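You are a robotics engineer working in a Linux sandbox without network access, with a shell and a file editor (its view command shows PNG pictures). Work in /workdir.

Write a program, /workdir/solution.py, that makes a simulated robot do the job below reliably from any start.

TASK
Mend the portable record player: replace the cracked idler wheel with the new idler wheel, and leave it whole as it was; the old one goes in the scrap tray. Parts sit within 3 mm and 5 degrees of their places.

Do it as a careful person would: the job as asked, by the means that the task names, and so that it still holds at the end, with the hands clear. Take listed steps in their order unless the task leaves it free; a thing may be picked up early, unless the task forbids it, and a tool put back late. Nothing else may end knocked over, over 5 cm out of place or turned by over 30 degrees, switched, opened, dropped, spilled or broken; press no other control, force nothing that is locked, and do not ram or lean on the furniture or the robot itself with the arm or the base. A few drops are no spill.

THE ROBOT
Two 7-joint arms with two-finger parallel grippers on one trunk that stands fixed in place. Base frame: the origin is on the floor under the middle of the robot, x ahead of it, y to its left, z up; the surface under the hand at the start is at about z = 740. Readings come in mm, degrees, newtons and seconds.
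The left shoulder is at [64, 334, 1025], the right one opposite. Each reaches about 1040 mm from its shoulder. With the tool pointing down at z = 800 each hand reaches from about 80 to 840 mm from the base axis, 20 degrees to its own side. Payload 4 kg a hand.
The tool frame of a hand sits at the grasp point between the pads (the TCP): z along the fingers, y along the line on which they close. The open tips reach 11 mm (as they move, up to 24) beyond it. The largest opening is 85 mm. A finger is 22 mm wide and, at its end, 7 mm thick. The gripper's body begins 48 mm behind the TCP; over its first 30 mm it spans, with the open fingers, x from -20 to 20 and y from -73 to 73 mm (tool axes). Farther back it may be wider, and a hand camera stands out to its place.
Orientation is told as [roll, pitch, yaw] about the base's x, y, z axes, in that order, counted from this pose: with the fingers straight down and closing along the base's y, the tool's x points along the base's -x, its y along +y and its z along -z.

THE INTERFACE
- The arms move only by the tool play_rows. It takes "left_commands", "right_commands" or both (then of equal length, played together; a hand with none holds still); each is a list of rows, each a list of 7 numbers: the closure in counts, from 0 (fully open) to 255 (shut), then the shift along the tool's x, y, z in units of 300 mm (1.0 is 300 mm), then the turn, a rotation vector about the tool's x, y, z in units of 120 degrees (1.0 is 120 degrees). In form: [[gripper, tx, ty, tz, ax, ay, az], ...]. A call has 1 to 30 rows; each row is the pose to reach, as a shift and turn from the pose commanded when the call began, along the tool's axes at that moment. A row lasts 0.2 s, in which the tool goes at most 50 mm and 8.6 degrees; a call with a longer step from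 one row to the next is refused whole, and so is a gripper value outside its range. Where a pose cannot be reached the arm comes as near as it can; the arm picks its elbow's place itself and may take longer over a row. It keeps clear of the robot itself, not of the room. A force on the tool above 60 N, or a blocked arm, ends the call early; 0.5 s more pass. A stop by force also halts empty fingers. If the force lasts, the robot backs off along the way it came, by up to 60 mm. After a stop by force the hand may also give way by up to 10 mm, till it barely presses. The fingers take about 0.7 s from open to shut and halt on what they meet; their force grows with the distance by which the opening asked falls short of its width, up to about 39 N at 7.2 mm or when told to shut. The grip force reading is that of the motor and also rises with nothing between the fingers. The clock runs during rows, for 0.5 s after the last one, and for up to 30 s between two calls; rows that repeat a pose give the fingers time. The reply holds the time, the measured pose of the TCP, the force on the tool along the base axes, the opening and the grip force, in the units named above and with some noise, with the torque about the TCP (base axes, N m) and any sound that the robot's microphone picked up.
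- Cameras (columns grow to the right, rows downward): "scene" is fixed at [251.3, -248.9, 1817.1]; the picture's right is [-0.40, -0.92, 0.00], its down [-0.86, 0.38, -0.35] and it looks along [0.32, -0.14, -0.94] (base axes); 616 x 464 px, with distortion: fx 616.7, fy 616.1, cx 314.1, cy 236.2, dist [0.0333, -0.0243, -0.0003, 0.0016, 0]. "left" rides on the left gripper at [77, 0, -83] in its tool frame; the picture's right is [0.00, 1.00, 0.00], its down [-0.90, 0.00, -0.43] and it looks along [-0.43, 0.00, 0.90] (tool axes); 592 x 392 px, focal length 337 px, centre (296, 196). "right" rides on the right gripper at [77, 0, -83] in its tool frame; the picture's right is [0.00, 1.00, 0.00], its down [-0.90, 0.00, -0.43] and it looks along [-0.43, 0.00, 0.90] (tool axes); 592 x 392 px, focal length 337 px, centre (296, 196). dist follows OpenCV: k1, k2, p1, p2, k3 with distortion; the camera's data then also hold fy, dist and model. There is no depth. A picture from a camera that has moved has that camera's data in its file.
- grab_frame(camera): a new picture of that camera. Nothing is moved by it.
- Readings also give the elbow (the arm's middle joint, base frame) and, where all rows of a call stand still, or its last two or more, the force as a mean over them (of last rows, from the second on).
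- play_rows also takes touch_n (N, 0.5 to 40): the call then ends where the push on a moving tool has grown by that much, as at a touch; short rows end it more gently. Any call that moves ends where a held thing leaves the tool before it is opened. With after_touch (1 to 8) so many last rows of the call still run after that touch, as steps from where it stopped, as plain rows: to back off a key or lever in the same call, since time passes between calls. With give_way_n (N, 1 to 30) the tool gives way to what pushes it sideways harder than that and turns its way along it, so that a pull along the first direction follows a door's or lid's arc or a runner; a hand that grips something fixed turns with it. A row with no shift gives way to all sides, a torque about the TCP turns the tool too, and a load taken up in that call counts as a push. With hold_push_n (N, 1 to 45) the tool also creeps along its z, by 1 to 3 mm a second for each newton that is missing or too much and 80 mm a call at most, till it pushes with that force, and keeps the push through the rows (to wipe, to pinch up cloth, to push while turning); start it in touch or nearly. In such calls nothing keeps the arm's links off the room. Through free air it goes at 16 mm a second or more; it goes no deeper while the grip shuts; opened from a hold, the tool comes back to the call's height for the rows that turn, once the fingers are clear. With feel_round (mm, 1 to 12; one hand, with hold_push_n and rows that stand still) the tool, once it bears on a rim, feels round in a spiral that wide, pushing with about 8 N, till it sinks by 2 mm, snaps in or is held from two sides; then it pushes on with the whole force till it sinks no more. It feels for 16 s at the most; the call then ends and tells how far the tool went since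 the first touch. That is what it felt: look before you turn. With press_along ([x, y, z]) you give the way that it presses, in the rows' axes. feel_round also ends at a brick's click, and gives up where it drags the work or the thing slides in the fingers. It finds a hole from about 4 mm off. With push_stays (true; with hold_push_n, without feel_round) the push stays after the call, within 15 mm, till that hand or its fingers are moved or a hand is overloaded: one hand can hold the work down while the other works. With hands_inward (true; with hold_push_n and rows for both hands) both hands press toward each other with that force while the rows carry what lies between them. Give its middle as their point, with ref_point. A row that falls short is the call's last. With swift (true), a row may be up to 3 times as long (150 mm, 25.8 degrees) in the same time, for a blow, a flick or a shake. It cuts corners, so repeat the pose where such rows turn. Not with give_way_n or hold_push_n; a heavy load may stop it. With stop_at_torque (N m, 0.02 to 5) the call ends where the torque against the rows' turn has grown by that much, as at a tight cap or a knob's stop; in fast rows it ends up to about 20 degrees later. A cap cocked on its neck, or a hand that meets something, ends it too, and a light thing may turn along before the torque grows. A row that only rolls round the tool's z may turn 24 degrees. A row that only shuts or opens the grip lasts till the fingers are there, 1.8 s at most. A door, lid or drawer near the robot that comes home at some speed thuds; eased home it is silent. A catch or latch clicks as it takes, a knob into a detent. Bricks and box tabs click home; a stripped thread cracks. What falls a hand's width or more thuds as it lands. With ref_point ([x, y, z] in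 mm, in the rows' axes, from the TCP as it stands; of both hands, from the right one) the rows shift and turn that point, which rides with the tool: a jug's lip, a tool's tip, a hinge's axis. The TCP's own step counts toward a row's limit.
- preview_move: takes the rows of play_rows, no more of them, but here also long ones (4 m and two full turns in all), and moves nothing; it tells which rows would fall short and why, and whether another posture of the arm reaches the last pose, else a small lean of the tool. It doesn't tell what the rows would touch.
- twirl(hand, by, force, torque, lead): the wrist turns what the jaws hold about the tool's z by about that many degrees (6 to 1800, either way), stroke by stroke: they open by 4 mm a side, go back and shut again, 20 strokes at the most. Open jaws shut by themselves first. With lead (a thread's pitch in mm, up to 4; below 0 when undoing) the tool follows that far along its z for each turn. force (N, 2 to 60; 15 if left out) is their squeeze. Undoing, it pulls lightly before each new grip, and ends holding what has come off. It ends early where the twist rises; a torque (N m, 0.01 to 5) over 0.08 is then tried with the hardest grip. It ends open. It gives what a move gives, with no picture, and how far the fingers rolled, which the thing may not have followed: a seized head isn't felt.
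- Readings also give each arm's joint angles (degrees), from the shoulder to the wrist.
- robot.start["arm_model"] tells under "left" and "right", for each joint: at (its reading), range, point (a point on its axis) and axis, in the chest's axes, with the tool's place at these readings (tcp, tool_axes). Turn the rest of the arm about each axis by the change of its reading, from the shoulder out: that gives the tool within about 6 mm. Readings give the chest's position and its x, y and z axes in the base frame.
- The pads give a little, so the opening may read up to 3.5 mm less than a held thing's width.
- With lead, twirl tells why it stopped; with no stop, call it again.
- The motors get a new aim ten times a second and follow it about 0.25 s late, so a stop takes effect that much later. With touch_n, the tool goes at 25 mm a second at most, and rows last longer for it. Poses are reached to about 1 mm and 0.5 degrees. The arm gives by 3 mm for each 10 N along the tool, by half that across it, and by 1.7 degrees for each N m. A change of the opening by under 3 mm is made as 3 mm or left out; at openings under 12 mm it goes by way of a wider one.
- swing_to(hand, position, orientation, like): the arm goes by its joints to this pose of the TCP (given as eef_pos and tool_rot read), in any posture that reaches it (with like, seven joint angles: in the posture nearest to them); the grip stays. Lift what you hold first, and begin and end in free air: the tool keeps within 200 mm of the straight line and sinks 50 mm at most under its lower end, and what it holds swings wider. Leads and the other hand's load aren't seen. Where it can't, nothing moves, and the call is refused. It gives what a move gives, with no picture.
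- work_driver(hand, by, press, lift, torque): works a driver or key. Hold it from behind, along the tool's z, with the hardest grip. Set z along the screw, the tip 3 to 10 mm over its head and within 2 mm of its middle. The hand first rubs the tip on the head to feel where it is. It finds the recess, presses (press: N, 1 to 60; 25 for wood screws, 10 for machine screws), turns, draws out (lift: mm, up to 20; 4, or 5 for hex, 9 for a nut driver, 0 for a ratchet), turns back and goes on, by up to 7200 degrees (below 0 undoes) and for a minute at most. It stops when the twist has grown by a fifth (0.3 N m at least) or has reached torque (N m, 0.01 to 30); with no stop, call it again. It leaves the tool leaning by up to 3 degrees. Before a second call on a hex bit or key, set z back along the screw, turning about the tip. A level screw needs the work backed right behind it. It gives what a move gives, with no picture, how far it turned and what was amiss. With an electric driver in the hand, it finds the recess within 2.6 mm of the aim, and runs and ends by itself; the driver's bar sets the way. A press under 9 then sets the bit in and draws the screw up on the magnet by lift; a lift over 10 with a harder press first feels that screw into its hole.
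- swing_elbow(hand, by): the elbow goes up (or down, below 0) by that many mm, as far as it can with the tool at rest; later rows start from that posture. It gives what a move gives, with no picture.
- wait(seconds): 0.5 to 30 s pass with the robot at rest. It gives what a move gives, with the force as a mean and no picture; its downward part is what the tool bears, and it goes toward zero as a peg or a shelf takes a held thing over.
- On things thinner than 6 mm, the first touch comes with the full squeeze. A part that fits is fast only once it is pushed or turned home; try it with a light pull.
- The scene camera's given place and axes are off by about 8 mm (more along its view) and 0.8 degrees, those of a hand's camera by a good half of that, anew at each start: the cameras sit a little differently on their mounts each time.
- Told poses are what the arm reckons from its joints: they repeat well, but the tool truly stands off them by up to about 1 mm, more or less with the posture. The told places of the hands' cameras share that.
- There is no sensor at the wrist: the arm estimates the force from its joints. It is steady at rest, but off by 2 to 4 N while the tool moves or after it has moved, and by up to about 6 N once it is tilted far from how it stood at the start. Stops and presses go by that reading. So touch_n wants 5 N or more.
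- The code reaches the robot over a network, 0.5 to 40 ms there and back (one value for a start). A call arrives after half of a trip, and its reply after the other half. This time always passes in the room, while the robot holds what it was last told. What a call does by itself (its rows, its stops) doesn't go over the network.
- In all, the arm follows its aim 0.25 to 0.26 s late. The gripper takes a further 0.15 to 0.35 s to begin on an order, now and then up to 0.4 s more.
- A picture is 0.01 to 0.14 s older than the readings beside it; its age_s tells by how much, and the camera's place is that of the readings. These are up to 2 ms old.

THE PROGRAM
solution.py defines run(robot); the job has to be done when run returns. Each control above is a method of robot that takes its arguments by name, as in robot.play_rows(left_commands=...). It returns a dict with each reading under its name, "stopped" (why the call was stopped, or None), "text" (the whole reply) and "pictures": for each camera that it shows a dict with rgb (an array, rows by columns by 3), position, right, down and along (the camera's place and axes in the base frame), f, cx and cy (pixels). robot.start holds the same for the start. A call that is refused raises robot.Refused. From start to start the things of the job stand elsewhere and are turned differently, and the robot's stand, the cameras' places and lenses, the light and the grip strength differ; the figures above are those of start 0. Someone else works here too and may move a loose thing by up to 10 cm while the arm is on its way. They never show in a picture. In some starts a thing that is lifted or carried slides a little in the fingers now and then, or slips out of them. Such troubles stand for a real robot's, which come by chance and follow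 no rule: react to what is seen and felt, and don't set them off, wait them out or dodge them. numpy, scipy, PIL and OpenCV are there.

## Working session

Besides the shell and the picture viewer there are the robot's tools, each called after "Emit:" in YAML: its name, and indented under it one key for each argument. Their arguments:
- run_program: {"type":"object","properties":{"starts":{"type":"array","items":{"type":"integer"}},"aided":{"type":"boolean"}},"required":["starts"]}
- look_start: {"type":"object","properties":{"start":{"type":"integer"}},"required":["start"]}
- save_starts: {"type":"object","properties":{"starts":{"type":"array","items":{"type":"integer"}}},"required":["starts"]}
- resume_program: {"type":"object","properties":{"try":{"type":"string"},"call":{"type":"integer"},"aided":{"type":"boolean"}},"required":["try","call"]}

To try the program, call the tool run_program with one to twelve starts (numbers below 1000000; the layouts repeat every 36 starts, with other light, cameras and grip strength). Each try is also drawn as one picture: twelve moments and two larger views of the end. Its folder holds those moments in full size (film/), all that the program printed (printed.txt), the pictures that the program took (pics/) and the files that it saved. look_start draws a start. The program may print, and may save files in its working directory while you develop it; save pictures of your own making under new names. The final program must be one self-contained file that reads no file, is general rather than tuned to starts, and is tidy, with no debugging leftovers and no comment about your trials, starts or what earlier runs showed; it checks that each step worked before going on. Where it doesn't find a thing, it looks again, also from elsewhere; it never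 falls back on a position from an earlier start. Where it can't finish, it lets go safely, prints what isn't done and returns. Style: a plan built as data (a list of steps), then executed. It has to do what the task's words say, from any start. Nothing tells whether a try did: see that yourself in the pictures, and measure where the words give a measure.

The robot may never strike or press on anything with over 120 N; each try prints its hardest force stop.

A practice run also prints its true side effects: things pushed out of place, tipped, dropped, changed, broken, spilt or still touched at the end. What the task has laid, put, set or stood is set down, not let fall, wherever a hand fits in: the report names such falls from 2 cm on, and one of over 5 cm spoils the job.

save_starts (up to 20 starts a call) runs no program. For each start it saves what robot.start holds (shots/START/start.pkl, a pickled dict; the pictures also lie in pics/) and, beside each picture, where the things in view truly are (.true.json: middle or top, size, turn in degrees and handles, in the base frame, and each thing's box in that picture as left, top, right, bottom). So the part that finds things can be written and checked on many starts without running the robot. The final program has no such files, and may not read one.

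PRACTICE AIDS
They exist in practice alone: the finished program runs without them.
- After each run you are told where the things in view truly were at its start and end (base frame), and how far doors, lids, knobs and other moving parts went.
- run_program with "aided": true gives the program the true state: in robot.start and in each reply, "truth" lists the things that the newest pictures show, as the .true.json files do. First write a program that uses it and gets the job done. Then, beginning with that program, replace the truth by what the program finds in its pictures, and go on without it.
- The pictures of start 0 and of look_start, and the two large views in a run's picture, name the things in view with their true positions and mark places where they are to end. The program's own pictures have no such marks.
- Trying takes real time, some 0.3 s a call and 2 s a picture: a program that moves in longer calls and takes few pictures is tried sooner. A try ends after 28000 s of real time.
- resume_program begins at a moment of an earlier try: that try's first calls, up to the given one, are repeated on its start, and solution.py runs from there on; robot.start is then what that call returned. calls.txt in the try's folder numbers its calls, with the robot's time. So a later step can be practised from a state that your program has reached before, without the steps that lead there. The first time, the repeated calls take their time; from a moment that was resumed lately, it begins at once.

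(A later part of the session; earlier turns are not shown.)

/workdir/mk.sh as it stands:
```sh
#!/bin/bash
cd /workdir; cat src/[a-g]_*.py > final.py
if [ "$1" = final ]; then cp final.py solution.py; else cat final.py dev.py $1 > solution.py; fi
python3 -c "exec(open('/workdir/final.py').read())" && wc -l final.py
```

```bash
cd /workdir; cat src/d_hand.py src/e_ground.py src/g_plan.py
```

```text
# ---------------------------------------------------------------- the hand

DOWN = np.diag([-1.0, 1.0, -1.0])
UPPER_ARM, FOREARM, ARM_REACH = 420.0, 314.0, 712.0
LEANS = -45.0, 70.0                    # how far the hand can lean over the table: camera down, camera up
LIGHT_TOUCH = 6.0


def attitude(yaw, lean=0.0):
    """The tool's axes: fingers down, turned by yaw, leaning about the line on which they close."""
    return turn(yaw * UP) @ DOWN @ turn([0, lean, 0])


def wrist_yaw(axes):
    """The tool's yaw, counted the way round that the wrist can turn."""
    return (azimuth(axes[:, 1]) - 90 + 35) % 360 - 35


def angle_between(a, b):
    return float(np.degrees(Rotation.from_matrix(a.T @ b).magnitude()))


def level_lean(hold):
    """The lean of the hand at which a thing that it holds like this would be upright."""
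    return (np.degrees(np.arctan2(hold.axes[0, 2], -hold.axes[2, 2])) + 165) % 360 - 165


def is_crosswise(hold):
    """Whether a thing is held so that no lean of the hand can set it upright."""
    return abs(hold.axes[1, 2]) > 0.1


def blend(start, end, share):
    """A pose on the way from start to end."""
    low, high = wrist_yaw(start.axes), wrist_yaw(end.axes)
    first, last = turn(-low * UP) @ start.axes, turn(-high * UP) @ end.axes
    rest = Rotation.from_matrix(first.T @ last).as_rotvec(degrees=True)
    return Pose(start.place + share * (end.place - start.place),
                turn((low + share * (high - low)) * UP) @ first @ turn(share * rest))


def between(start, end, step):
    """Poses that lead from start to end in steps that a row allows."""
    angle = 10 * angle_between(start.axes, blend(start, end, 0.1).axes)
    count = int(np.ceil(max(np.linalg.norm(end.place - start.place) / step, angle / 7.2, 1)))
    return [blend(start, end, (k + 1) / count) for k in range(count)]


def finger_points(opening):
    pad, tip = opening / 2, tip_reach(opening)
    side = np.vstack([box_points((-11, 0, 11), (pad, pad + 7), (tip,)),
                      box_points((-13, 0, 13), (pad, pad + 10, pad + 20), (tip - 24,))])
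    return np.vstack([side, side * [1, -1, 1]])


def hand_points(opening):
    """Points all over the fingers, the knuckles, the camera and the wrist, in the tool's frame."""
    return np.vstack([finger_points(opening), box_points((-20, 0, 20), np.linspace(-73, 73, 7), (-48,)),
                      box_points((50, 76, 102), (-22, 0, 22), (-82,)), box_points((60, 82), (-45, 0, 45), (-145,)),
                      drum_points(40, np.arange(-105, -340, -45))[::3]])


class Hand:
    """One arm, its gripper and its camera."""

    def __init__(self, robot, side):
        self.robot, self.side, self.reply = robot, side, robot.start
        self.closure, self.sounds, self.mount, self.stuck = 0.0, [], np.zeros(6), False
        model = robot.start["arm_model"][side]
        self.shoulder = np.add(robot.start["chest position"], model["point"][1])
        self.camera = self.tool.relate(camera_pose(robot.start["pictures"][side]))
        self.wrist = np.linalg.norm(np.subtract(model["point"][5], model["tcp"]))

    @property
    def tool(self):
        turned = Rotation.from_euler("xyz", self.reply[self.side + "_tool_rot"], degrees=True)
        return Pose(np.array(self.reply[self.side + "_eef_pos"], float), turned.as_matrix() @ DOWN)

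    @property
    def opening(self):
        return self.reply[self.side + "_gripper_width"]

    @property
    def push(self):
        return self.reply[self.side + "_contact_force"][2]

    @property
    def is_twisted(self):
        """Whether the arm has got stuck, or is near a posture in which it would."""
        swivel, lift, _, _, roll, bend, _ = self.reply[self.side + "_joint angles"]
        return self.stuck or lift < 8 or abs(swivel) > 120 or abs(roll) > 120 or bend < 0

    def heard(self, sound):
        return any(sound in line for line in self.sounds)

    def bearing(self, place):
        return azimuth(place - self.shoulder)

    def yaws_at(self, place):
        """The yaws that the wrist allows there."""
        return np.arange(max(0, self.bearing(place) + 15), min(305, self.bearing(place) + 330), 10)

    def can_reach(self, tool):
        """Whether the arm is long enough for this pose, and the wrist can turn and bend so far."""
        arm, yaws = tool.outward([0, 0, -self.wrist]) - self.shoulder, self.yaws_at(tool.place)
        span, lean = np.linalg.norm(arm), level_lean(tool.relate(Pose()))
        if not (290 < span < ARM_REACH + 1 and yaws[0] - 5 < wrist_yaw(tool.axes) < yaws[-1] + 5
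                and LEANS[0] - 2 < lean < LEANS[1] + 2):
            return False
        ahead = (span ** 2 + UPPER_ARM ** 2 - FOREARM ** 2) / (2 * span)
        elbow = ahead * unit(arm) + np.sqrt(UPPER_ARM ** 2 - ahead ** 2) * unit(UP - arm * arm[2] / span ** 2)
        return unit(arm - elbow) @ tool.axes[:, 2] > np.cos(np.radians(110))

    def is_at(self, pose, tolerance):
        return max(np.linalg.norm(self.tool.place - pose.place), angle_between(self.tool.axes, pose.axes)) < tolerance

    def within_reach(self, tool):
        """This pose, drawn level toward the shoulder as far as the arm's length asks."""
        arm = tool.outward([0, 0, -self.wrist]) - self.shoulder
        excess = np.hypot(*arm[:2]) - np.sqrt(max(ARM_REACH ** 2 - arm[2] ** 2, 0))
        return Pose(tool.place - max(excess, 0) * unit(at_height(arm, 0)), tool.axes)

    def play(self, poses, **guards):
        """One call through these poses; tells why it was stopped, if it was."""
        steps = [self.tool.relate(pose) for pose in poses]
        rows = [[self.closure, *(step.place / 300), *(Rotation.from_matrix(step.axes).as_rotvec(degrees=True) / 120)]
                for step in steps]
        self.reply = self.robot.play_rows(**{self.side + "_commands": np.array(rows).tolist()}, **guards)
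        self.sounds += [line for line in self.reply["text"].splitlines() if line.startswith("heard")]
        if "left the tool" in (self.reply["stopped"] or ""):
            raise Trouble("the part has slipped out of the fingers")
        return self.reply["stopped"]

    def move(self, *stations, step=40.0, **guards):
        """Go through the stations.  With a guard, tells whether that stopped the hand."""
        poses = [self.tool]
        for station in stations:
            poses += between(poses[-1], station, step)
        poses = poses[1:] + ([] if guards else poses[-1:] * 2)
        while poses:
            rows = [pose for pose in poses[:30] if abs(wrist_yaw(pose.axes) - wrist_yaw(self.tool.axes)) < 165]
            stopped = self.play(rows, **guards)
            if stopped:
                if guards:
                    return True
                raise Trouble(f"the arm was stopped: {stopped}")
            if not self.is_at(rows[-1], 6):
                # The arm gives under a load, so a move that begins under one ends short.
                if self.play(between(self.tool, rows[-1], step)[:30], **guards) or not self.is_at(rows[-1], 6):
                    self.stuck = True
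                    raise Trouble("the arm falls short")
            poses = poses[len(rows):]
        return False

    def shift(self, by, **options):
        return self.move(Pose(self.tool.place + by, self.tool.axes), **options)

    def swing(self, place, yaw):
        """Go by the joints to this place, into an easy posture with the elbow up."""
        like = [self.bearing(place) + 20, 25, 30, 75, -10, 90, yaw - self.bearing(place) - 170]
        self.reply = self.robot.swing_to(hand=self.side, position=[float(x) for x in place],
                                         orientation=[0, 0, float(yaw)], like=[float(x) for x in like])
        self.stuck = False

    def set_opening(self, width, wait=True):
        """Without wait, the fingers go there during the next move."""
        self.closure = float(np.clip((85 - width) * 3, 0, 255))
        if wait:
            self.play([self.tool] * 2)

    def look(self):
        picture = self.robot.grab_frame(camera=self.side)["pictures"][self.side]
        return View(picture, self.tool, self.camera, self.opening, self.mount)


# ---------------------------------------------------------------- the table

class Ground:
    """A grid over the table: which cells are bare, which are strange, and on which of those things may stand."""
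    CELL = 4.0
    TALLEST = 270.0                    # what is allowed for a strange thing

    def __init__(self, level, views, known):
        """Bare table is the smooth patch of each picture that reaches round the known things."""
        self.level = level
        axes = np.arange(100, 1200, self.CELL), np.arange(-1200, 500, self.CELL), [level]
        self.cells = np.stack(np.meshgrid(*axes, indexing="ij"), -1)[:, :, 0]
        self.bare = np.zeros(self.cells.shape[:2], bool)
        away = self.distance_to(self.relief(known) > 0)
        seeds = (away > 20) & (away < 80)
        sightings = [self.patches(view, known) for view in views]
        for seen in sightings + sightings[::-1]:
            votes = np.bincount(seen[(seeds | self.bare) & (seen > 0)], minlength=1)
            if votes.max() > 150:
                self.bare |= seen == votes.argmax()
        self.bare = binary_closing(self.bare, iterations=2)
        self.strange = binary_opening(~self.bare & (away > 45), iterations=3)
        self.built_on = self.strange & (np.cumsum(self.bare | (away == 0), 0) * self.CELL > 100)

    def patches(self, view, known):
        """For each cell the number of the smooth patch that it lies in; 0 where it doesn't show."""
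        for corners in known:
            view.hide(corners)
        steep = np.linalg.norm(view.slopes(1.5), axis=-1).max(0) > 0.5
        numbers = label(~binary_dilation(steep) & (view.clear > 0))[0]
        pixels = view.project(self.cells)
        u, v = np.moveaxis(np.clip(np.rint(pixels).astype(int), 0, np.array(numbers.shape[::-1]) - 1), -1, 0)
        return np.where(view.shows(pixels), numbers[v, u], 0)

    def index(self, points):
        cells = np.rint((points[..., :2] - self.cells[0, 0, :2]) / self.CELL)
        return np.clip(cells, 0, np.array(self.bare.shape) - 1).astype(np.int32)

    def under(self, grid, points):
        return grid[tuple(np.moveaxis(self.index(points), -1, 0))]

    def relief(self, solids):
        """The height over the table of these convex solids, each given by its corners."""
        heights = np.zeros(self.bare.shape, np.float32)
        for corners in sorted(solids, key=lambda c: c[:, 2].max()):
            hull = cv2.convexHull(self.index(corners)[:, ::-1].copy())
            cv2.fillConvexPoly(heights, hull, float(corners[:, 2].max() - self.level))
        return heights

    def widened(self, heights, margin):
        disc = cv2.getStructuringElement(cv2.MORPH_ELLIPSE, (2 * round(margin / self.CELL) + 1,) * 2)
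        return cv2.dilate(np.float32(heights), disc)

    def depths(self, heights, points):
        """How deep each point lies under these heights."""
        return self.level + self.under(heights, points) - points[..., 2]

    def distance_to(self, cells):
        return distance_transform_edt(~cells) * self.CELL

    def roomy_spots(self, radius, solids, near, usable):
        """Spots with bare table all round a disc of this radius, each with its cost, the best first."""
        room = self.distance_to(~self.bare | (self.relief(solids) > 0)) - radius
        costs = 0.08 * np.linalg.norm(self.cells - near, axis=-1) - np.minimum(room, 75)
        costs[(room < 8) | ~usable(self.cells)] = np.inf
        spots = []
        while len(spots) < 12 and np.isfinite(costs.min()):
            spot = self.cells[np.unravel_index(costs.argmin(), costs.shape)]
            spots.append((spot, costs.min()))
            costs[np.linalg.norm(self.cells - spot, axis=-1) < 60] = np.inf
        if not spots:
            raise Trouble("there is no room on the table")
        return spots

    def crowding(self, tools, points, solids):
        """For each pose of the hand a cost for how deep its points come into things, or how near to them."""
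        heights, points = self.relief(solids), np.array([tool.outward(points) for tool in tools])
        layers = ((1.0, heights, 3), (0.1, heights, 14), (0.005, heights, 40),
                  (0.3, self.built_on * self.TALLEST / 2, 4), (0.03, self.built_on * self.TALLEST, 14))
        return sum(weight * np.clip(self.depths(self.widened(tops, margin), points), 0, 30).sum(1)
                   for weight, tops, margin in layers)

    def skyline(self, solids, spared=()):
        """The heights that a moving hand keeps above.  Strange things don't count within the spared solids."""
        built_on = self.built_on & (self.widened(self.relief(spared), 20) == 0)
        return self.widened(np.maximum(self.relief(solids), built_on * self.TALLEST), 18)

    def lowest_way(self, ways, points, solids, headroom):
        """Of these ways with the same ends, the one that keeps lowest and best off the table's edge, with its heights."""
        start, goal = ways[0][0], ways[0][-1]
        skyline = self.skyline(solids, [start.outward(points), goal.outward(points)]) + headroom
        peril = np.maximum(110 - self.distance_to(self.strange), 0)
        choices = []
        for way in ways:
            places = np.array([pose.place for pose in way])
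            floors = places[:, 2] + self.depths(skyline, np.array([pose.outward(points) for pose in way])).max(1)
            floors = np.r_[start.place[2], maximum_filter1d(floors, 3), goal.place[2]]
            heights = np.minimum(np.maximum.accumulate(floors), np.maximum.accumulate(floors[::-1])[::-1])[1:-1]
            cost = (heights - self.level + 2 * self.under(peril, places)).sum()
            choices.append((cost, [pose.raised(z - pose.place[2]) for pose, z in zip(way, heights)]))
        return min(choices, key=lambda choice: choice[0])[1] + [goal]


# ---------------------------------------------------------------- the plan

ATTEMPTS, REPEATS = 16, 5               # a step is given up after so many troubles, or so many of one kind

PLAN = [
    ("move the left hand out of the way", Job.stow_idle_hand),
    ("find and gauge the player", Job.gauge_player),
    ("find the tray and the new wheel", Job.survey_table),
    ("pull the cap off and lay it aside", Job.bring, "cap", TABLE),
    ("lift the platter off and lay it aside", Job.bring, "platter", TABLE),
    ("put the old wheel in the scrap tray", Job.bring, "old wheel", TRAY),
    ("fit the new wheel", Job.bring, "new wheel", PLAYER),
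    ("put the platter back", Job.bring, "platter", PLAYER),
    ("put the cap back", Job.bring, "cap", PLAYER),
    ("press the cap home", Job.press_cap_home),
    ("check the player and withdraw", Job.check_and_withdraw),
]


def attempt(robot, job, title, action, *arguments):
    """Try a step until it has worked, taking stock after each trouble."""
    troubles = []
    while len(troubles) < ATTEMPTS and all(troubles.count(trouble) < REPEATS for trouble in troubles):
        try:
            if troubles:
                job.recover()
            action(job, *arguments)
            return True
        except (Trouble, robot.Refused) as trouble:
            print(f"{title}: {trouble}")
            troubles.append(str(trouble))
    return False


def run(robot):
    job = Job(robot)
    for index, step in enumerate(PLAN):
        if not attempt(robot, job, *step):
            attempt(robot, job, "let go safely", Job.let_go)
            print("Not done:", "; ".join(title for title, *_ in PLAN[index:]))
            return
    print("The player is mended and whole; the old wheel is in the scrap tray.")
```

```bash
cd /workdir; sed -n 1,300p src/f_job.py
```

```text
# ---------------------------------------------------------------- the parts

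@dataclass(eq=False)
class Part:
    name: str
    outlines: tuple                    # the first is for close views; the others help to find it
    drums: tuple                       # radius and height of the discs that make it up
    tilts: tuple                       # how it may come to lie when it falls
    width: float                       # where the fingers take it
    waist: float                       # height of that place over its foot
    depth: float                       # how far the fingertips reach past it
    peg: str                           # what it sits on in the player
    seat: float                        # height of its foot there, over the table
    entry: float                       # how far above that it meets the peg
    pose: Pose = None
    hold: Pose = None                  # its pose in the hand
    lost: bool = True

    def __post_init__(self):
        self.edges, self.radius = self.outlines[0], self.drums[0][0]
        self.grain = 3 if self.radius > 50 else 1.3
        self.points = np.vstack([drum_points(share * radius, (0, height))
                                 for radius, height in self.drums for share in (1, 0.66, 0.33)])
        self.lies = [self.lying(axes) for axes in tipped(*self.tilts)]

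    def solids(self, pose):
        return [pose.outward(drum_points(radius, (0, height))) for radius, height in self.drums]

    def middle(self, pose):
        return pose.outward(self.waist * UP)

    def base(self, pose):
        """The point under its middle that is level with its lowest."""
        return at_height(self.middle(pose), pose.outward(self.points)[:, 2].min())

    def lying(self, axes, base=np.zeros(3)):
        return Pose(base - self.base(Pose(axes=axes)), axes)

    def grasp(self, yaw, lean):
        """The hand's pose for taking it as it lies.  The lean counts from its axis unless it has fallen over."""
        fallen = self.pose.tilt > 60
        slant = np.eye(3) if fallen else turn(self.pose.tilt * self.pose.hinge)
        side, axes = 1 if lean > 0 else -1, attitude(yaw, lean)
        corner = side * 11 * (1 - abs(lean) / 45) * heading(yaw) - (6.5 if fallen else self.depth) * UP
        tool = Pose(corner - axes @ [-11 * side, 0, tip_reach(self.width)], axes)
        return Pose(self.middle(self.pose), slant).carry(tool)


def make_parts():
    wheel = dict(drums=((22, 9), (8, 13)), tilts=(0, 164, 25, 50, 80), width=43.5, waist=4.5, depth=2.7,
                 peg="pin", seat=79.5, entry=13.0)
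    parts = (
        Part("cap", (CAP_EDGES,), drums=((11, 17),), tilts=(0, 180, 90, 30), width=21.3, waist=8.5, depth=5.5,
             peg="spindle", seat=113.0, entry=11.0),
        Part("platter", (PLATTER_EDGES,), drums=((86, 22), (19, 34)), tilts=(0, 15, 30, 45), width=37.0,
             waist=28.5, depth=4.2, peg="spindle", seat=78.0, entry=28.5),
        Part("old wheel", (wheel_edges(YELLOW),), **wheel),
        Part("new wheel", (wheel_edges(LIGHT), wheel_edges(YELLOW)), **wheel))
    return {part.name: part for part in parts}


# ---------------------------------------------------------------- the job

PLAYER, TABLE, TRAY, ELSEWHERE = "player", "table", "tray", "elsewhere"
TABLE_HEIGHT = 740.0                   # roughly; the hand feels for it
CLEAR, OVERVIEW, SWEEP = 195.0, 300.0, 380.0           # heights of the hand over the table
SWEEPS = (                             # x, y and yaw of the hand for pictures of the whole table
    ((480, -700, 0), (510, -430, 15), (540, -200, 35), (480, -80, 200), (520, -450, 175)),
    ((520, -620, 90), (600, -330, 90), (540, -60, 270), (600, -330, 270), (480, -700, 200)))
SURE = 0.6                             # share of an outline that has to be seen


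class Job:
    """What is known of the things on the table, and the skills that the plan calls on."""

    def __init__(self, robot):
        self.hand, self.idle_hand = Hand(robot, "right"), Hand(robot, "left")
        self.parts = make_parts()
        self.pegs = {"spindle": np.zeros(3), "pin": np.array([*PIN, 0.0])}
        self.level = TABLE_HEIGHT
        self.player = self.tray = self.ground = self.held = self.cap_top = None
        self.first_views, self.tried = [], []

    # ---- where things are

    def others(self, part):
        return [other for other in self.parts.values() if other not in (part, self.held) and not other.lost]

    def seat_of(self, part):
        return Pose(self.player.outward(at_height(self.pegs[part.peg], part.seat)))

    def site_of(self, part):
        if part.lost or part is self.held:
            return ELSEWHERE
        base = part.base(part.pose)
        if (abs(self.tray.inward(base)) < [*TRAY_HALF, 12]).all():
            return TRAY
        if part.pose.tilt < 3 and np.linalg.norm(base - self.seat_of(part).place) < 3:
            return PLAYER
        apart = all(gap(base, other.pose.place) > part.radius + other.radius for other in self.others(part))
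        return TABLE if part.pose.tilt < 3 and abs(base[2] - self.level) < 3 and apart else ELSEWHERE

    def solids(self, without=None):
        """Everything known that the hand may run into, as the corners of convex solids."""
        solids = [self.player.outward(corners) for corners in PLAYER_SOLIDS]
        solids += [self.tray.outward(corners) for corners in TRAY_SOLIDS]
        return solids + [corners for part in self.others(without) for corners in part.solids(part.pose)]

    def shelves(self, part):
        """Middle and half width of each surface above the table on which the part may come to lie."""
        shelves = [(self.player.outward([*BODY_MIDDLE, DECK]), 170), (self.seat_of(part).place, 4),
                   (self.tray.place + TRAY_FLOOR * UP, 60)]
        platter = self.parts["platter"]
        return shelves + [(platter.pose.outward(MAT * UP), 85)] * (platter in self.others(part))

    def work_yaw(self):
        """The hand's yaw at which the fingers pass between the spindle and the pulley."""
        return (self.player.yaw + 170 - 20) % 180 + 20

    def work_area(self, height=0.0):
        """Middle and half width of a square that holds all that the hand can reach on the table."""
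        return np.array([620.0, self.hand.shoulder[1] - 40, self.level + height]), 540

    # ---- moving and looking

    def travel(self, goal):
        """Go to the goal round or over what stands in the way.  A part is carried low."""
        here, points = self.hand.tool, hand_points(85)
        step, headroom = (20, 16) if self.held else (36, 55)
        if self.held:
            points = np.vstack([hand_points(self.held.width), self.held.hold.outward(self.held.points)])
        ways = []
        for bend in (0, 0.15, -0.15, 0.3, -0.3, 0.5, -0.5):
            place = (here.place + goal.place) / 2 + bend * np.cross(UP, goal.place - here.place)
            for share in (0.5, 0, 1):
                via = Pose(place, blend(here, goal, share).axes)
                ways.append([here, *map(self.hand.within_reach, between(here, via, step) + between(via, goal, step))])
        faults = [sum(not self.hand.can_reach(pose) for pose in way) for way in ways]
        ways = [way for way, count in zip(ways, faults) if count == min(faults)]
        way = self.ground.lowest_way(ways, points, self.solids(), headroom)
        self.hand.move(*map(self.hand.within_reach, way), step=step + 4)

    def come_down_on(self, goal):
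        """Go across at the present height, then straight down."""
        above = goal.raised(max(self.hand.tool.place[2] - goal.place[2], 0))
        self.hand.move(self.hand.within_reach(above), goal)

    def lift(self, by, step):
        self.hand.move(self.hand.within_reach(self.hand.tool.raised(by)), step=step)

    def rise_to(self, height, step=40):
        """Go up, and stand the hand upright on the way unless the arm is twisted."""
        tool = self.hand.tool
        top = at_height(tool.place, max(self.level + height, tool.place[2]))
        axes = tool.axes if self.hand.is_twisted else attitude(wrist_yaw(tool.axes))
        self.hand.move(self.hand.within_reach(Pose(top, axes)), step=step)

    def untwist(self):
        if self.hand.is_twisted:
            with suppress(Trouble):
                self.rise_to(SWEEP, step=15)
            self.hand.swing(at_height(self.hand.shoulder + 500 * heading(-25), self.level + SWEEP),
                            np.clip(wrist_yaw(self.hand.tool.axes), 10, 290))

    def look(self):
        view = self.hand.look()
        if self.held:
            self.check_hold(view)
            for corners in self.held.solids(view.tool.carry(self.held.hold)):
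                view.hide(corners)
        return view

    def look_from_above(self, stations, height):
        self.untwist()
        self.rise_to(height)
        views = []
        for x, y, yaw in stations:
            self.hand.move(self.hand.within_reach(Pose(np.array([x, y, self.level + height]), attitude(yaw))))
            views.append(self.look())
        return views

    def sweep(self, stations):
        return self.look_from_above(stations, SWEEP)

    def three_sides(self, place):
        return self.hand.yaws_at(place)[0] + np.array([10, 110, 210])

    def overview(self, place):
        """Pictures of the surroundings of a place, taken from above everything."""
        return self.look_from_above([(*(place + 45 * heading(yaw))[:2], yaw) for yaw in self.three_sides(place)], OVERVIEW)

    def close_ups(self, place, height):
        """Slanting pictures of a place, from this height over it or from as low as things allow."""
        views, skyline = [], self.ground.skyline(self.solids()) + 30
        for yaw in self.three_sides(place)[::-1]:
            tool = self.hand.within_reach(Pose(place + height * UP - 40 * heading(yaw), attitude(yaw)))
            self.travel(tool.raised(max(self.ground.depths(skyline, tool.outward(hand_points(85))).max(), 0)))
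            views.append(self.look())
        return views

    # ---- finding the player, the tray and the new wheel

    def stow_idle_hand(self):
        hand = self.idle_hand
        aside = Pose(hand.shoulder + [340, 90, 125], hand.tool.axes)
        hand.move(Pose(at_height(hand.tool.place, aside.place[2]), aside.axes), aside)
        self.hand.reply = hand.reply

    def find_platter(self):
        middle, radius = self.work_area(self.parts["platter"].seat)
        self.first_views = []
        for stations in SWEEPS:
            self.first_views += self.sweep(stations)
            found = [pose for view in self.first_views[-len(stations):]
                     for pose in detect([view], MAT_EDGES, middle, radius, grain=3, freedoms=SHIFT)
                     if pose.score > 0.75 and abs(pose.place[2] - middle[2]) < 35]
            if found:
                return Pose(at_height(by_score(found)[0].place, middle[2]))
        raise Trouble("the player is nowhere to be seen")

    def gauge_player(self):
        """Look at the platter from all sides and feel its cap: that fixes the camera, the heights and the player."""
        self.hand.set_opening(85, wait=False)
        platter, views, seat = self.find_platter(), [], self.parts["platter"].seat
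        for yaw, offset in ((0, (0, 0, 162)), (0, (0, 0, 90)), (45, (40, 40, 115)), (90, (0, 0, 162)),
                            (90, (0, 0, 90)), (135, (-40, 40, 115)), (180, (0, 0, 122))):
            goal = Pose(platter.place + offset, attitude(self.hand.yaws_at(platter.place)[0] + yaw))
            (self.hand.move if views else self.come_down_on)(goal)
            views.append(self.hand.look())
        self.hand.mount, platter = calibrate(views, platter)
        self.player = self.player_in(views, platter.place, 6, yaws(-180, 180, 2))
        if self.player.score < 0.3:
            raise Trouble("the player's outline doesn't show")
        self.cap_top = self.feel_top(platter.place + (CAP_TOP - seat) * UP, 20)
        self.level = self.cap_top - CAP_TOP
        self.hand.mount, platter = calibrate(views, Pose(at_height(platter.place, self.level + seat)))
        axes = self.player_in(views, platter.place, 6, [Pose(axes=self.player.axes)]).axes
        self.player = Pose(at_height(platter.place, self.level), axes)
        for name in ("cap", "platter", "old wheel"):
            self.parts[name].pose, self.parts[name].lost = self.seat_of(self.parts[name]), False

    def player_in(self, views, near, radius, lies):
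        guesses = scan(views[0], PLAYER_EDGES, at_height(near, self.level), radius, lies, 2.5)
        return by_score([Pose()] + [fit(views, PLAYER_EDGES, guess, SLIDE_AND_TURN, 8) for guess in guesses])[0]

    def follow_player(self, views):
        """If these views show that the player has been moved, move it and all that sits on it."""
        if fit(views, PLAYER_EDGES, self.player, STILL, 3).score < 0.4:
            seen = self.player_in(views, self.player.place, 120, yaws(self.player.yaw - 21, self.player.yaw + 22, 3))
            if seen.score > SURE:
                seated = [part for part in self.parts.values() if self.site_of(part) == PLAYER]
                self.player = seen
                for part in seated:
                    part.pose = self.seat_of(part)

    def tray_in(self, views, middle, radius):
        """The best fit of the tray's outline that has an orange rim."""
        for pose in detect(views, TRAY_EDGES, middle, radius, yaws(0, 180, 15), 4, SLIDE_AND_TURN):
            red, green, blue = np.vstack([view.colours(pose.outward(TRAY_BRIM)) for view in views]).T
            orange = (red - blue > 0.45 * red) & (0.5 * (red - blue) < red - green) & (red - green < 0.85 * (red - blue))
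            if pose.score > SURE and orange.sum() > 0.9 * len(orange):
                return pose
        return None

    def survey_table(self):
        """Find the tray, the new wheel and the bare table, from more sides if need be."""
        wheel, views = self.parts["new wheel"], list(self.first_views)
        for view in views:
            view.set_mount(self.hand.mount)
        for stations in SWEEPS[::-1] + (None,):
            self.tray = self.tray_in(views, *self.work_area())
            wheels = by_score(pose for edges in wheel.outlines
                              for pose in detect(views, edges, *self.work_area(), grain=wheel.grain))
            if self.tray and wheels[0].score > SURE:
                wheel.pose, wheel.lost = wheels[0], False
                self.ground = Ground(self.level, views, self.solids())
                return
            if stations:
                views += self.sweep(stations)
        raise Trouble("the tray or the new wheel is nowhere to be seen")

    # ---- keeping track of the parts

    def is_in_sight(self, part):
        """Whether neither the player's body nor the tray stands between the camera and the part."""
        walls = [self.player.outward(BODY)] + [self.tray.outward(corners) for corners in TRAY_SOLIDS]
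        sightline = np.linspace(part.middle(part.pose), self.hand.tool.outward(self.hand.camera.place), 50)
        return self.ground.depths(self.ground.widened(self.ground.relief(walls), 8), sightline).max() < 0

    def follow(self, part):
        """Look at the part from close by; it has to be about where it was thought to be."""
        views, before = [self.look()], part.pose
        found = detect(views, part.edges, before.place, 15, [Pose(axes=before.axes)], 3) + [fit(views, part.edges, before)]
        for pose in found:
            pose.score += 0.15 * (gap(pose.place, before.place) < 3)           # what is expected needs less proof
        best = by_score(found)[0]
        settled = fit(views, part.edges, best, SETTLE)
        if settled.score > best.score + 0.1:
            best = settled
        if best.score < SURE:
```

```bash
cd /workdir; sed -n 300,600p src/f_job.py; cat dev.py
```

```text
        if best.score < SURE:
            part.lost = True
            raise Trouble(f"the {part.name} isn't where it was")
        part.pose = best
        if gap(best.place, before.place) > 12:
            part.lost = True
            raise Trouble(f"the {part.name} has moved")

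    def could_lie(self, part, pose, relief):
        """Whether the part would rest on something at this pose, and not where another one is."""
        resting = self.ground.depths(relief, pose.outward(part.points)).max() > -7 and part.base(pose)[2] > self.level - 7
        return resting and all(np.linalg.norm(part.middle(pose) - other.middle(other.pose)) > 12
                               for other in self.others(part))

    def sightings(self, part, views, area):
        """Rough poses of the part in these views, on the table in this area or on anything else; the best first."""
        relief, found, chosen = self.ground.relief(self.solids(part)), [], []
        for shelf in [area] + self.shelves(part):
            hints = [(hint, view) for view in views for edges in part.outlines
                     for hint in scan(view, edges, *shelf, part.lies[:2], part.grain, 3) if self.could_lie(part, hint, relief)]
            for hint, view in sorted(hints, key=lambda pair: -pair[0].score)[:6]:
                found += make_out(views, view, part.edges, part.base(hint), min(part.radius, 40), part.lies, part.grain)
        for pose in found:
            pose.score -= 0.3 * self.ground.under(self.ground.strange, pose.place) + gap(pose.place, part.pose.place) / 2500
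        for pose in by_score(found):
            if pose.score > 0.35 and self.could_lie(part, pose, relief) and all(gap(pose.place, c.place) > 40 for c in chosen):
                chosen.append(pose)
        return chosen

    def settled(self, part, pose):
        """The pose laid flat, and down on what bears the part, where it is nearly so."""
        axes, base = pose.axes, part.base(pose)
        for tilt in (0, 180):
            if part.radius * np.radians(abs(pose.tilt - tilt)) < 1.6:
                axes = turn(tilt * pose.hinge)
        base[2] = part.middle(pose)[2] - part.middle(part.lying(axes))[2]
        floors = [self.level] + [middle[2] for middle, half in self.shelves(part) if gap(middle, base) < half]
        floor = min(floors, key=lambda z: abs(z - base[2]))
        return part.lying(axes, at_height(base, floor) if abs(floor - base[2]) < 3 else base)

    def inspect(self, part, rough):
        """Make sure from close by that this is the part, and see which way up it lies."""
        views = self.close_ups(part.middle(rough), 70 + part.radius)
        found = [pose for view in views
                 for pose in make_out(views, view, part.edges, part.base(rough), 20, part.lies, 2.5)]
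        best = max(found + [fit(views, part.edges, rough, FREE, 10)], key=lambda pose: evidence(views, part.edges, pose))
        if best.score > SURE and self.could_lie(part, best, self.ground.relief(self.solids(part))):
            part.pose, part.lost = self.settled(part, best), False

    def search(self, part):
        """Look round the place where the part was last known, then all over the table."""
        self.hand.set_opening(85, wait=False)
        views, area = self.overview(part.pose.place), (at_height(part.pose.place, self.level), 240)
        self.follow_player(views)
        for stations in SWEEPS + (None,):
            for rough in self.sightings(part, views, area)[:3]:
                self.inspect(part, rough)
                if not part.lost:
                    return
            if stations:
                views, area = self.sweep(stations), self.work_area()
        raise Trouble(f"the {part.name} is nowhere to be seen")

    def check_hold(self, view):
        """Make sure that the part is still in the hand, and follow it if it has slid there."""
        part = self.held
        if abs(self.hand.opening - part.width) > 8:
            raise Trouble(f"the {part.name} has slipped out")
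        steady = fit([view], part.edges, view.tool.carry(part.hold), STILL, 3)
        starts = [view.tool.carry(Pose(part.hold.place + slide, part.hold.axes))
                  for slide in box_points((0, -5, 5), (0,), (0, -5, 5))]
        seen = by_score(fit([view], part.edges, start, ON_THE_PADS, 6, view.tool.axes) for start in starts)[0]
        if seen.score > max(steady.score + 0.25, SURE):
            part.hold = view.tool.relate(seen)

    # ---- taking

    def easiest(self, choices, width, opening, solids):
        """Of these (pose of the hand, cost, ...), the one that is in reach, has most room and hasn't just failed."""
        tools = [choice[0] for choice in choices]
        costs = self.ground.crowding(tools, np.vstack([hand_points(opening), finger_points(width + 2)]), solids)
        for index, (tool, cost, *_) in enumerate(choices):
            failures = sum(gap(tool.place, old.place) < 20 and angle_between(tool.axes, old.axes) < 25 for old in self.tried)
            costs[index] += cost + 12 * failures
            costs[index] += 0 if self.hand.can_reach(tool) and self.hand.can_reach(tool.raised(25)) else 1000
        self.tried.append(tools[costs.argmin()])
        return choices[costs.argmin()]

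    def choose_grasp(self, part, righting):
        """The hand's pose in the part's frame: as upright as reach allows, or so that the part can be righted."""
        pose, choices = part.pose, []
        own_yaw = (self.work_yaw() + pose.yaw) % 360            # taken like this, it goes back as it was turned
        turns = [own_yaw, azimuth(pose.hinge) - 90, azimuth(pose.hinge) + 90, *self.hand.yaws_at(pose.place)]
        leans = 0, 8, 14, 20, 26, -8, -14, -20, -26, -32, -45
        for yaw, lean in [(self.work_yaw(), 0)] if self.site_of(part) == PLAYER else product(turns, leans):
            tool = part.grasp(yaw, lean)
            hold = tool.relate(pose)
            left_over = abs(level_lean(hold) - np.clip(level_lean(hold), *LEANS))
            cost = 60 if is_crosswise(hold) else righting * left_over + 200 * abs(hold.axes[1, 2])
            cost += 0.5 * abs(lean) + 30 * abs(tool.axes[2, 1]) + 0.02 * abs(wrist_yaw(tool.axes) - own_yaw)
            choices.append((tool, cost))
        return pose.relate(self.easiest(choices, part.width, part.width + 20, self.solids(part))[0])

    def take(self, part, righting):
        self.untwist()
        grasp, seated = self.choose_grasp(part, righting), self.site_of(part) == PLAYER
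        self.hand.set_opening(part.width + 20, wait=False)
        self.travel(part.pose.carry(grasp).raised(75))
        for rise in (25, 0):
            if self.is_in_sight(part):
                self.follow(part)
            if self.hand.move(self.hand.within_reach(part.pose.carry(grasp).raised(rise)), step=4, touch_n=9):
                part.lost = True
                raise Trouble(f"the fingers met something on their way to the {part.name}")
        self.hand.set_opening(0)
        view = self.hand.look()
        pose = fit([view], part.edges, part.pose, SETTLE)
        if pose.score < SURE or gap(pose.place, part.pose.place) > 3:
            pose = part.pose
        if abs(self.hand.opening - part.width) > (7 if is_crosswise(view.tool.relate(pose)) else 3):
            self.hand.set_opening(part.width + 20)
            part.lost = True
            raise Trouble(f"the fingers didn't get the {part.name}")
        if seated:
            self.pegs[part.peg] = at_height(self.player.inward(pose.place), 0)
        self.held, part.hold, self.tried = part, view.tool.relate(pose), []
        self.hand.sounds.clear()
        self.lift(*((35, 2.5) if seated else (20, 6)))
        if seated and self.hand.push < -15:
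            self.hand.shift(-35 * UP, step=2.5, touch_n=-self.hand.push)
            self.release(self.level + part.seat)
            raise Trouble(f"the {part.name} doesn't come off")

    # ---- putting

    def carrying(self, place, yaw, lean):
        """The hand's pose at which the held part just stands on this place."""
        part, axes = self.held, attitude(yaw, lean)
        tool = Pose(part.lying(axes @ part.hold.axes, place).place - axes @ part.hold.place, axes)
        return tool.raised(max(place[2] - tool.outward(finger_points(part.width))[:, 2].min(), 0))

    def choose_put(self, spots, leans):
        """The easiest of these spots, and the hand's yaw and lean there."""
        level, choices = level_lean(self.held.hold), []
        for (spot, cost), lean in product(spots, leans):
            for yaw in self.hand.yaws_at(spot):
                effort = 0.25 * (abs(lean) + abs(lean - level)) + 0.002 * abs(yaw - self.work_yaw())
                choices.append((self.carrying(spot, yaw, lean), cost + effort, spot, yaw, lean))
        return self.easiest(choices, self.held.width, self.held.width + 10, self.solids())[2:]

    def set_down(self, spot, yaw, lean):
        """Lower the held part until it is felt to stand, and let go of it."""
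        tool = self.carrying(spot, yaw, lean)
        if (self.hand.move(tool.raised(12), step=4, touch_n=9) or not
                self.hand.move(tool.raised(-10), step=1.5, touch_n=LIGHT_TOUCH) or
                self.hand.tool.place[2] > tool.place[2] + 8):
            self.ground.bare[self.ground.relief(self.held.solids(tool.carry(self.held.hold))) > 0] = False
            raise Trouble(f"the {self.held.name} didn't come to stand where it should")
        self.release(spot[2])

    def release(self, floor):
        """Let go of the part.  If it was held far from level, it has to be seen how it comes to lie."""
        part = self.held
        pose = self.hand.tool.carry(part.hold)
        part.pose, part.lost = Pose(at_height(part.middle(pose), floor), turn(pose.yaw * UP)), pose.tilt > 35
        self.hand.set_opening(part.width + 10)
        self.held, self.tried = None, []
        self.lift(40, 8)

    def room_for(self, part):
        """Free spots in easy reach; the best one for the platter is kept for it."""
        solids, platter = self.solids(part), self.parts["platter"]
        if part is not platter and self.site_of(platter) == PLAYER and self.parts["old wheel"].hold is None:
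            solids += platter.solids(Pose(self.room_for(platter)[0][0]))
        return self.ground.roomy_spots(
            part.radius, solids, self.player.place,
            lambda cells: abs(np.linalg.norm((cells - self.hand.shoulder)[..., :2], axis=-1) - 510) < 130)

    def put_on_table(self, part):
        lean = 0 if is_crosswise(part.hold) else np.clip(level_lean(part.hold), *LEANS)
        where = self.choose_put(self.room_for(part), [lean])
        self.travel(self.carrying(*where).raised(25))
        self.look()
        self.set_down(*where)

    def put_in_tray(self, part):
        spot, yaw, lean = self.choose_put([(self.tray.place + TRAY_FLOOR * UP, 0)], (0, 8, 14, 20, -8, -14, -20, -26, -32))
        self.travel(self.carrying(spot, yaw, lean).raised(TRAY_RIM + 12))
        seen = detect([self.look()], TRAY_EDGES, self.tray.place, 12, [Pose(axes=self.tray.axes)], 4, SLIDE_AND_TURN)[0]
        if seen.score < 0.45 or gap(seen.place, self.tray.place) > 12:
            self.put_on_table(part)
            self.tray = self.tray_in(self.overview(self.tray.place), self.tray.place, 200) or self.tray
            raise Trouble("the tray isn't where it was")
        self.tray = seen
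        self.set_down(seen.place + TRAY_FLOOR * UP, yaw, lean)

    def put_on_player(self, part):
        if is_crosswise(part.hold) or abs(level_lean(part.hold)) > 6:
            self.put_on_table(part)
            raise Trouble(f"the {part.name} sat askew in the hand and has to be taken afresh")
        where = self.seat_of(part).place, self.work_yaw()
        self.travel(self.carrying(*where, level_lean(part.hold)).raised(part.entry + 22))
        self.look()
        if not self.slip_on(part, self.carrying(*where, level_lean(part.hold))):
            self.lift(part.entry + 10, 4)
            self.put_on_table(part)
            self.follow_player(self.overview(self.player.place))
            part.lost = True
            raise Trouble(f"the {part.name} didn't go down on the {part.peg}")
        self.release(self.level + part.seat)

    def slip_on(self, part, tool):
        """Lower the part over its peg, feeling round for it if need be; tells whether it went all the way."""
        if self.hand.move(tool.raised(part.entry + 10), step=4, touch_n=9):
            return False
        for force in (8, 10, 20):
            touched = self.hand.move(Pose(at_height(self.hand.tool.place, tool.place[2] - 8 - 0.3 * force), tool.axes),
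                                     step=1.5, touch_n=force)
            above = self.hand.tool.place[2] - tool.place[2]
            if above > part.entry / 2:
                self.hand.play([self.hand.tool] * 3, hold_push_n=10, feel_round=4)
            elif above < 2:
                break
        return touched and -6 < self.hand.tool.place[2] - tool.place[2] < 4

    def bring(self, name, site):
        """Get the part from wherever it is to this site, and see that it is there."""
        part = self.parts[name]
        if part.lost:
            self.search(part)
        if self.site_of(part) == site:
            return
        if part is not self.held:
            self.take(part, righting=site != TRAY)
        {TABLE: self.put_on_table, TRAY: self.put_in_tray, PLAYER: self.put_on_player}[site](part)
        (self.search if part.lost else self.follow)(part)
        if self.site_of(part) != site:
            raise Trouble(f"the {name} doesn't lie right on the {site}")

    # ---- the cap's catch

    def feel_top(self, place, doubt):
        """The height at which the shut fingers touch, near this place."""
        self.hand.set_opening(0, wait=False)
        tool = Pose(place + tip_reach(0) * UP, attitude(self.work_yaw()))
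        self.come_down_on(tool.raised(doubt))
        while self.hand.move(tool.raised(-doubt - 4), step=1.5, touch_n=LIGHT_TOUCH):
            touch = self.hand.tool.place[2]
            self.hand.shift(-1.5 * UP, step=1.5, touch_n=20)
            if touch - self.hand.tool.place[2] < 0.8:
                return self.hand.tool.place[2] - tip_reach(0)
        raise Trouble("the fingers didn't meet the cap")

    def press_cap_home(self):
        self.bring("cap", PLAYER)
        self.feel_top(at_height(self.parts["cap"].pose.place, self.cap_top), 8)
        for _ in range(12):
            if self.hand.heard("snap") or self.hand.push > 50:
                break
            self.hand.shift(-3 * UP, step=1.5, touch_n=20)
        proud = self.hand.tool.place[2] - tip_reach(0) - self.cap_top
        self.lift(40, 8)
        if proud > (1.5 if self.hand.heard("snap") else 0.5):
            raise Trouble("the cap didn't snap home")

    def check_and_withdraw(self):
        self.hand.set_opening(85, wait=False)
        self.travel(Pose(at_height(self.player.place, self.level + CLEAR), attitude(self.work_yaw())))
        for name in ("platter", "cap"):
            self.follow(self.parts[name])
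            if self.site_of(self.parts[name]) != PLAYER:
                raise Trouble(f"the {name} isn't in its place")
        self.rise_to(OVERVIEW)

    # ---- when something goes wrong

    def recover(self):
        """Take stock of what the hand holds, and get it up into free air."""
        part = self.held
        if part:
            self.hand.set_opening(0)
            if abs(self.hand.opening - part.width) > 8:
                part.pose, part.lost, self.held = self.hand.tool.carry(part.hold), True, None
                self.hand.set_opening(part.width + 10)
        self.untwist()
        if self.held:
            self.lift(25, 6)
        else:
            self.rise_to(CLEAR, step=15)

    def let_go(self):
        if self.held:
            self.put_on_table(self.held)
        self.recover()




# ================= development harness =================
import pickle as _pk, time as _tm, traceback as _tb
np.set_printoptions(suppress=True, precision=1, linewidth=200)
_log=open('log.txt','w'); _n=[0]; _truth={}; _J=[None]
def _L(*a): print(*a,file=_log,flush=True)
_NAMES={'cap':'spindle cap','platter':'silver platter','old wheel':'cracked idler wheel','new wheel':'new idler wheel'}
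_look=Hand.look
def _look2(self):
    R=self.robot.grab_frame(camera=self.side); P=dict(R['pictures'][self.side]); j=_J[0]; v=View(P,self.tool,self.camera,self.opening,self.mount)
    P.update(cam=(self.camera.place,self.camera.axes),tcp=v.tool.place,R=v.tool.axes,width=self.opening,truth=R.get('truth'),mount=self.mount,
             held=j and j.held and (j.held.name,j.held.hold.place,j.held.hold.axes),
             parts=j and {n:(p.pose.place,p.pose.axes) for n,p in j.parts.items() if p.pose},player=j and j.player and (j.player.place,j.player.axes),
             lost=j and {n:p.lost for n,p in j.parts.items()},tray=j and j.tray and (j.tray.place,j.tray.axes))
    _pk.dump(P,open(f'x_{_n[0]:03d}.pkl','wb'))
    _truth.clear()
    for t in R.get('truth') or []: _truth[t['name']]=t
    s=''
    if j and j.held and _NAMES[j.held.name] in [t['name'] for t in R.get('truth') or []]:
        t=_truth[_NAMES[j.held.name]]; e=v.tool.carry(j.held.hold)
        s=f"held err {np.array(t['centre'])-e.outward([0,0,j.held.drums[-1][1]/2])} tilt {t['tilt']}/{e.tilt:.1f}"
    _L(f'      look {_n[0]}',v.tool.place,s); _n[0]+=1
    return v
Hand.look=_look2
_play=Hand.play
def _play2(self,poses,**g):
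    r=_play(self,poses,**g); x=[l for l in self.reply['text'].split('\n') if not l.startswith(('left','right','chest','clock','stopped'))]
    _L('      play',self.reply['clock'],len(poses),g or '',self.tool.place,round(wrist_yaw(self.tool.axes)),'w',self.opening,'F',self.reply[self.side+'_contact_force'],'J',np.rint(self.reply[self.side+'_joint angles']).astype(int),(r or '')[:(45 if 'as much as' in (r or '') else 400)],x or '')
    if not r and not self.is_at(poses[-1],6): _L('  SHORT',poses[-1].place,[l for l in self.reply['text'].split('\n') if ':' not in l[:24] or 'short' in l])
    if any('heard' in l and 'pop' not in l and 'snap' not in l for l in x) or (r and 'as much as' not in r): print('  !',(r or '')[:120],x)
    return r
Hand.play=_play2
def _T(p):
    t=_truth.get(_NAMES[p.name])
    if not t or not p.pose: return ''
    return f"err {np.array(t['centre'])-p.pose.outward([0,0,p.drums[-1][1]/2])} tilt {p.pose.tilt:.0f}/{t['tilt']}"
def _wrap(name):
    f=getattr(Job,name)
    def g(self,*a,**kw):
        _J[0]=self; _L('  >',name,*[getattr(x,'name',x) for x in a if not isinstance(x,(list,tuple,View,Pose))])
        p=a[0] if a and isinstance(a[0],Part) else self.held; h=p and p.hold; t0=_tm.process_time()
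        try: r=f(self,*a,**kw)
        except Trouble as e: _L('  X',name,e); raise
        finally:
            if name in('follow','inspect'): _L('    ',p.name,p.pose and p.pose.place,p.pose and round(p.pose.score,2),'lost' if p.lost else '',_T(p))
            if name=='inspect': print('  inspect',p.name,'lost' if p.lost else '',p.pose.place,_T(p))
        if name=='check_hold' and p.hold is not h:
            m=f'  slid {p.name} {p.hold.place-h.place} {angle_between(p.hold.axes,h.axes):.1f}'; _L(m); print(m)
        if name=='take': _L('     hold',p.hold.place,round(p.hold.score,2),'level',round(level_lean(p.hold)))
        if name=='gauge_player': _L('     level',self.level,'mount',self.hand.mount,'player',self.player.place,self.player.yaw)
        if name=='survey_table': _pk.dump(self.ground.__dict__,open('ground.pkl','wb')); _L('    ',_T(self.parts['new wheel']),self.parts['new wheel'].pose.score)
        if name in('tray_in','player_in'): _L('    ',r and (r.place,round(r.yaw),round(r.score,2)))
        if name=='sightings': _L('    ',[(p.middle(x),round(x.tilt),round(x.score,2)) for x in r],f'cpu {_tm.process_time()-t0:.0f}')
        if name=='easiest': _L('     chosen',r[0].place,'yaw',round(wrist_yaw(r[0].axes)),'lean',round(level_lean(r[0].relate(Pose()))),'' if self.hand.can_reach(r[0]) else 'UNREACHABLE')
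        return r
    setattr(Job,name,g)
    for i,s in enumerate(PLAN):
        if s[1] is f: PLAN[i]=(s[0],g,*s[2:])
for _k in 'untwist gauge_player player_in follow_player survey_table tray_in sightings inspect search follow easiest take check_hold release put_on_table put_in_tray put_on_player slip_on bring feel_top press_cap_home check_and_withdraw recover'.split(): _wrap(_k)
_lw=Ground.lowest_way
def _lw2(self,ways,points,solids,headroom):
    w=_lw(self,ways,points,solids,headroom); z=[p.place[2]+(points@p.axes.T)[:,2].min()-self.level for p in w]
    _L('      way',len(ways),'len',len(w),'low',np.rint(z).astype(int)); return w
Ground.lowest_way=_lw2
```

```bash
cd /workdir; cp -r src src_v2; ./mk.sh; awk 'length>120{print FILENAME":"FNR": "length": "$0}' src/*.py; python3 -m pyflakes final.py 2>&1 | head; python3 - <<'E'
import ast,re
s=open('final.py').read(); t=ast.parse(s)
names=set()
for n in ast.walk(t):
    if isinstance(n,(ast.FunctionDef,ast.ClassDef)): names.add(n.name)
    if isinstance(n,ast.Name) and isinstance(n.ctx,ast.Store): names.add(n.id)
    if isinstance(n,ast.Attribute) and isinstance(n.ctx,ast.Store): names.add(n.attr)
    if isinstance(n,ast.alias): names.add(n.asname or n.name)
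    if isinstance(n,ast.arg): names.add(n.arg)
for n in sorted(names):
    c=len(re.findall(r'\b'+n+r'\b',s))
    if c<2: print('unused',n)
E
```

```text
1364 final.py
src/b_shapes.py:90: 121: TRAY_BRIM = np.vstack([box_points(range(-52, 53, 8), (-48, 48), (29,)), box_points((-63, 63), range(-36, 37, 8), (29,))])
src/c_vision.py:213: 122:     return [fit(views, edges, start, FREE, 10) for guess in guesses for start in (guess, fit([view], edges, guess, FREE))]
src/e_ground.py:89: 122:         """Of these ways with the same ends, the one that keeps lowest and best off the table's edge, with its heights."""
src/f_job.py:190: 123:         return self.look_from_above([(*(place + 45 * heading(yaw))[:2], yaw) for yaw in self.three_sides(place)], OVERVIEW)
src/f_job.py:260: 121:             orange = (red - blue > 0.45 * red) & (0.5 * (red - blue) < red - green) & (red - green < 0.85 * (red - blue))
src/f_job.py:293: 123:         found = detect(views, part.edges, before.place, 15, [Pose(axes=before.axes)], 3) + [fit(views, part.edges, before)]
src/f_job.py:310: 122:         resting = self.ground.depths(relief, pose.outward(part.points)).max() > -7 and part.base(pose)[2] > self.level - 7
src/f_job.py:319: 127:                      for hint in scan(view, edges, *shelf, part.lies[:2], part.grain, 3) if self.could_lie(part, hint, relief)]
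src/f_job.py:323: 124:             pose.score -= 0.3 * self.ground.under(self.ground.strange, pose.place) + gap(pose.place, part.pose.place) / 2500
src/f_job.py:325: 127:             if pose.score > 0.35 and self.could_lie(part, pose, relief) and all(gap(pose.place, c.place) > 40 for c in chosen):
src/f_job.py:345: 121:         best = max(found + [fit(views, part.edges, rough, FREE, 10)], key=lambda pose: evidence(views, part.edges, pose))
src/f_job.py:382: 125:             failures = sum(gap(tool.place, old.place) < 20 and angle_between(tool.axes, old.axes) < 25 for old in self.tried)
src/f_job.py:486: 123:         spot, yaw, lean = self.choose_put([(self.tray.place + TRAY_FLOOR * UP, 0)], (0, 8, 14, 20, -8, -14, -20, -26, -32))
python3.13: No module named pyflakes
unused BODY_HALF
unused __post_init__
```

```bash
cd /workdir; cat ed.py; ls runs | tail -12; cat runs/025_start45/printed.txt | head -40
```

```text
def rep(f,*pairs):
    f='/workdir/'+f; s=open(f).read()
    for a,b in zip(pairs[::2],pairs[1::2]):
        assert s.count(a)==1,(f,a,s.count(a))
        s=s.replace(a,b)
    open(f,'w').write(s)
def cut(f,a,b,new):
    f='/workdir/'+f; s=open(f).read(); assert s.count(a)==1,(a,s.count(a)); i=s.index(a); j=s.index(b,i)
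    open(f,'w').write(s[:i]+new+s[j:])
023_start41
023_start42
023_start43
023_start44
024_start37
025_start45
025_start46
025_start47
025_start48
025_start49
025_start50
025_start51
  CHAOS cap at [ 551.3 -501.7  878.5] player frame [-13.8  11.9 139.3]
pull the cap off and lay it aside: chaos
  inspect cap  [ 563.1 -460.   857.2] err [-0.1  0.   0.3] tilt 180/180
pull the cap off and lay it aside: the cap didn't come to stand where it should
  inspect cap  [ 415.5 -762.5  750.3] err [ -7.4 -71.6  -0.3] tilt 90/90
pull the cap off and lay it aside: the cap doesn't lie right on the table
pull the cap off and lay it aside: the cap isn't where it was
  inspect cap  [ 415.9 -830.6  750.2] err [ 1.  -0.1 -0.3] tilt 89/90
  CHAOS platter at [ 519.9 -471.8  878.9] player frame [-54.2  -3.6 139.7]
lift the platter off and lay it aside: chaos
  inspect platter  [ 516.5 -455.5  823.1] err [0.7 0.9 0.7] tilt 17/17
  CHAOS old wheel at [ 551.6 -623.2  879.5] player frame [ 96.1 -39.9 140.3]
put the old wheel in the scrap tray: chaos
  inspect old wheel  [ 549.1 -620.7  812.7] err [0.9 0.7 0.8] tilt 0/0
  CHAOS new wheel at [ 534.2 -441.7  829.6] player frame [-75.3  22.2  90.4]
fit the new wheel: chaos
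  inspect new wheel  [ 534.2 -432.5  812.7] err [0.8 0.5 0.8] tilt 0/0
  CHAOS platter at [ 494.1 -424.3  879.7] player frame [-108.2   -6.6  140.5]
put the platter back: chaos
  inspect platter  [ 466.  -373.   779.3] err [0.4 0.8 0.7] tilt 28/28
  CHAOS cap at [ 509.  -556.2  875.4] player frame [ 17.3 -49.7 136.2]
put the cap back: chaos
  inspect cap  [ 502.8 -560.7  840.2] err [ 0.2 -0.3  0.3] tilt 0/0
  slid cap [ 0.3 -0.1 -1.1] 0.2
The player is mended and whole; the old wheel is in the scrap tray.
```

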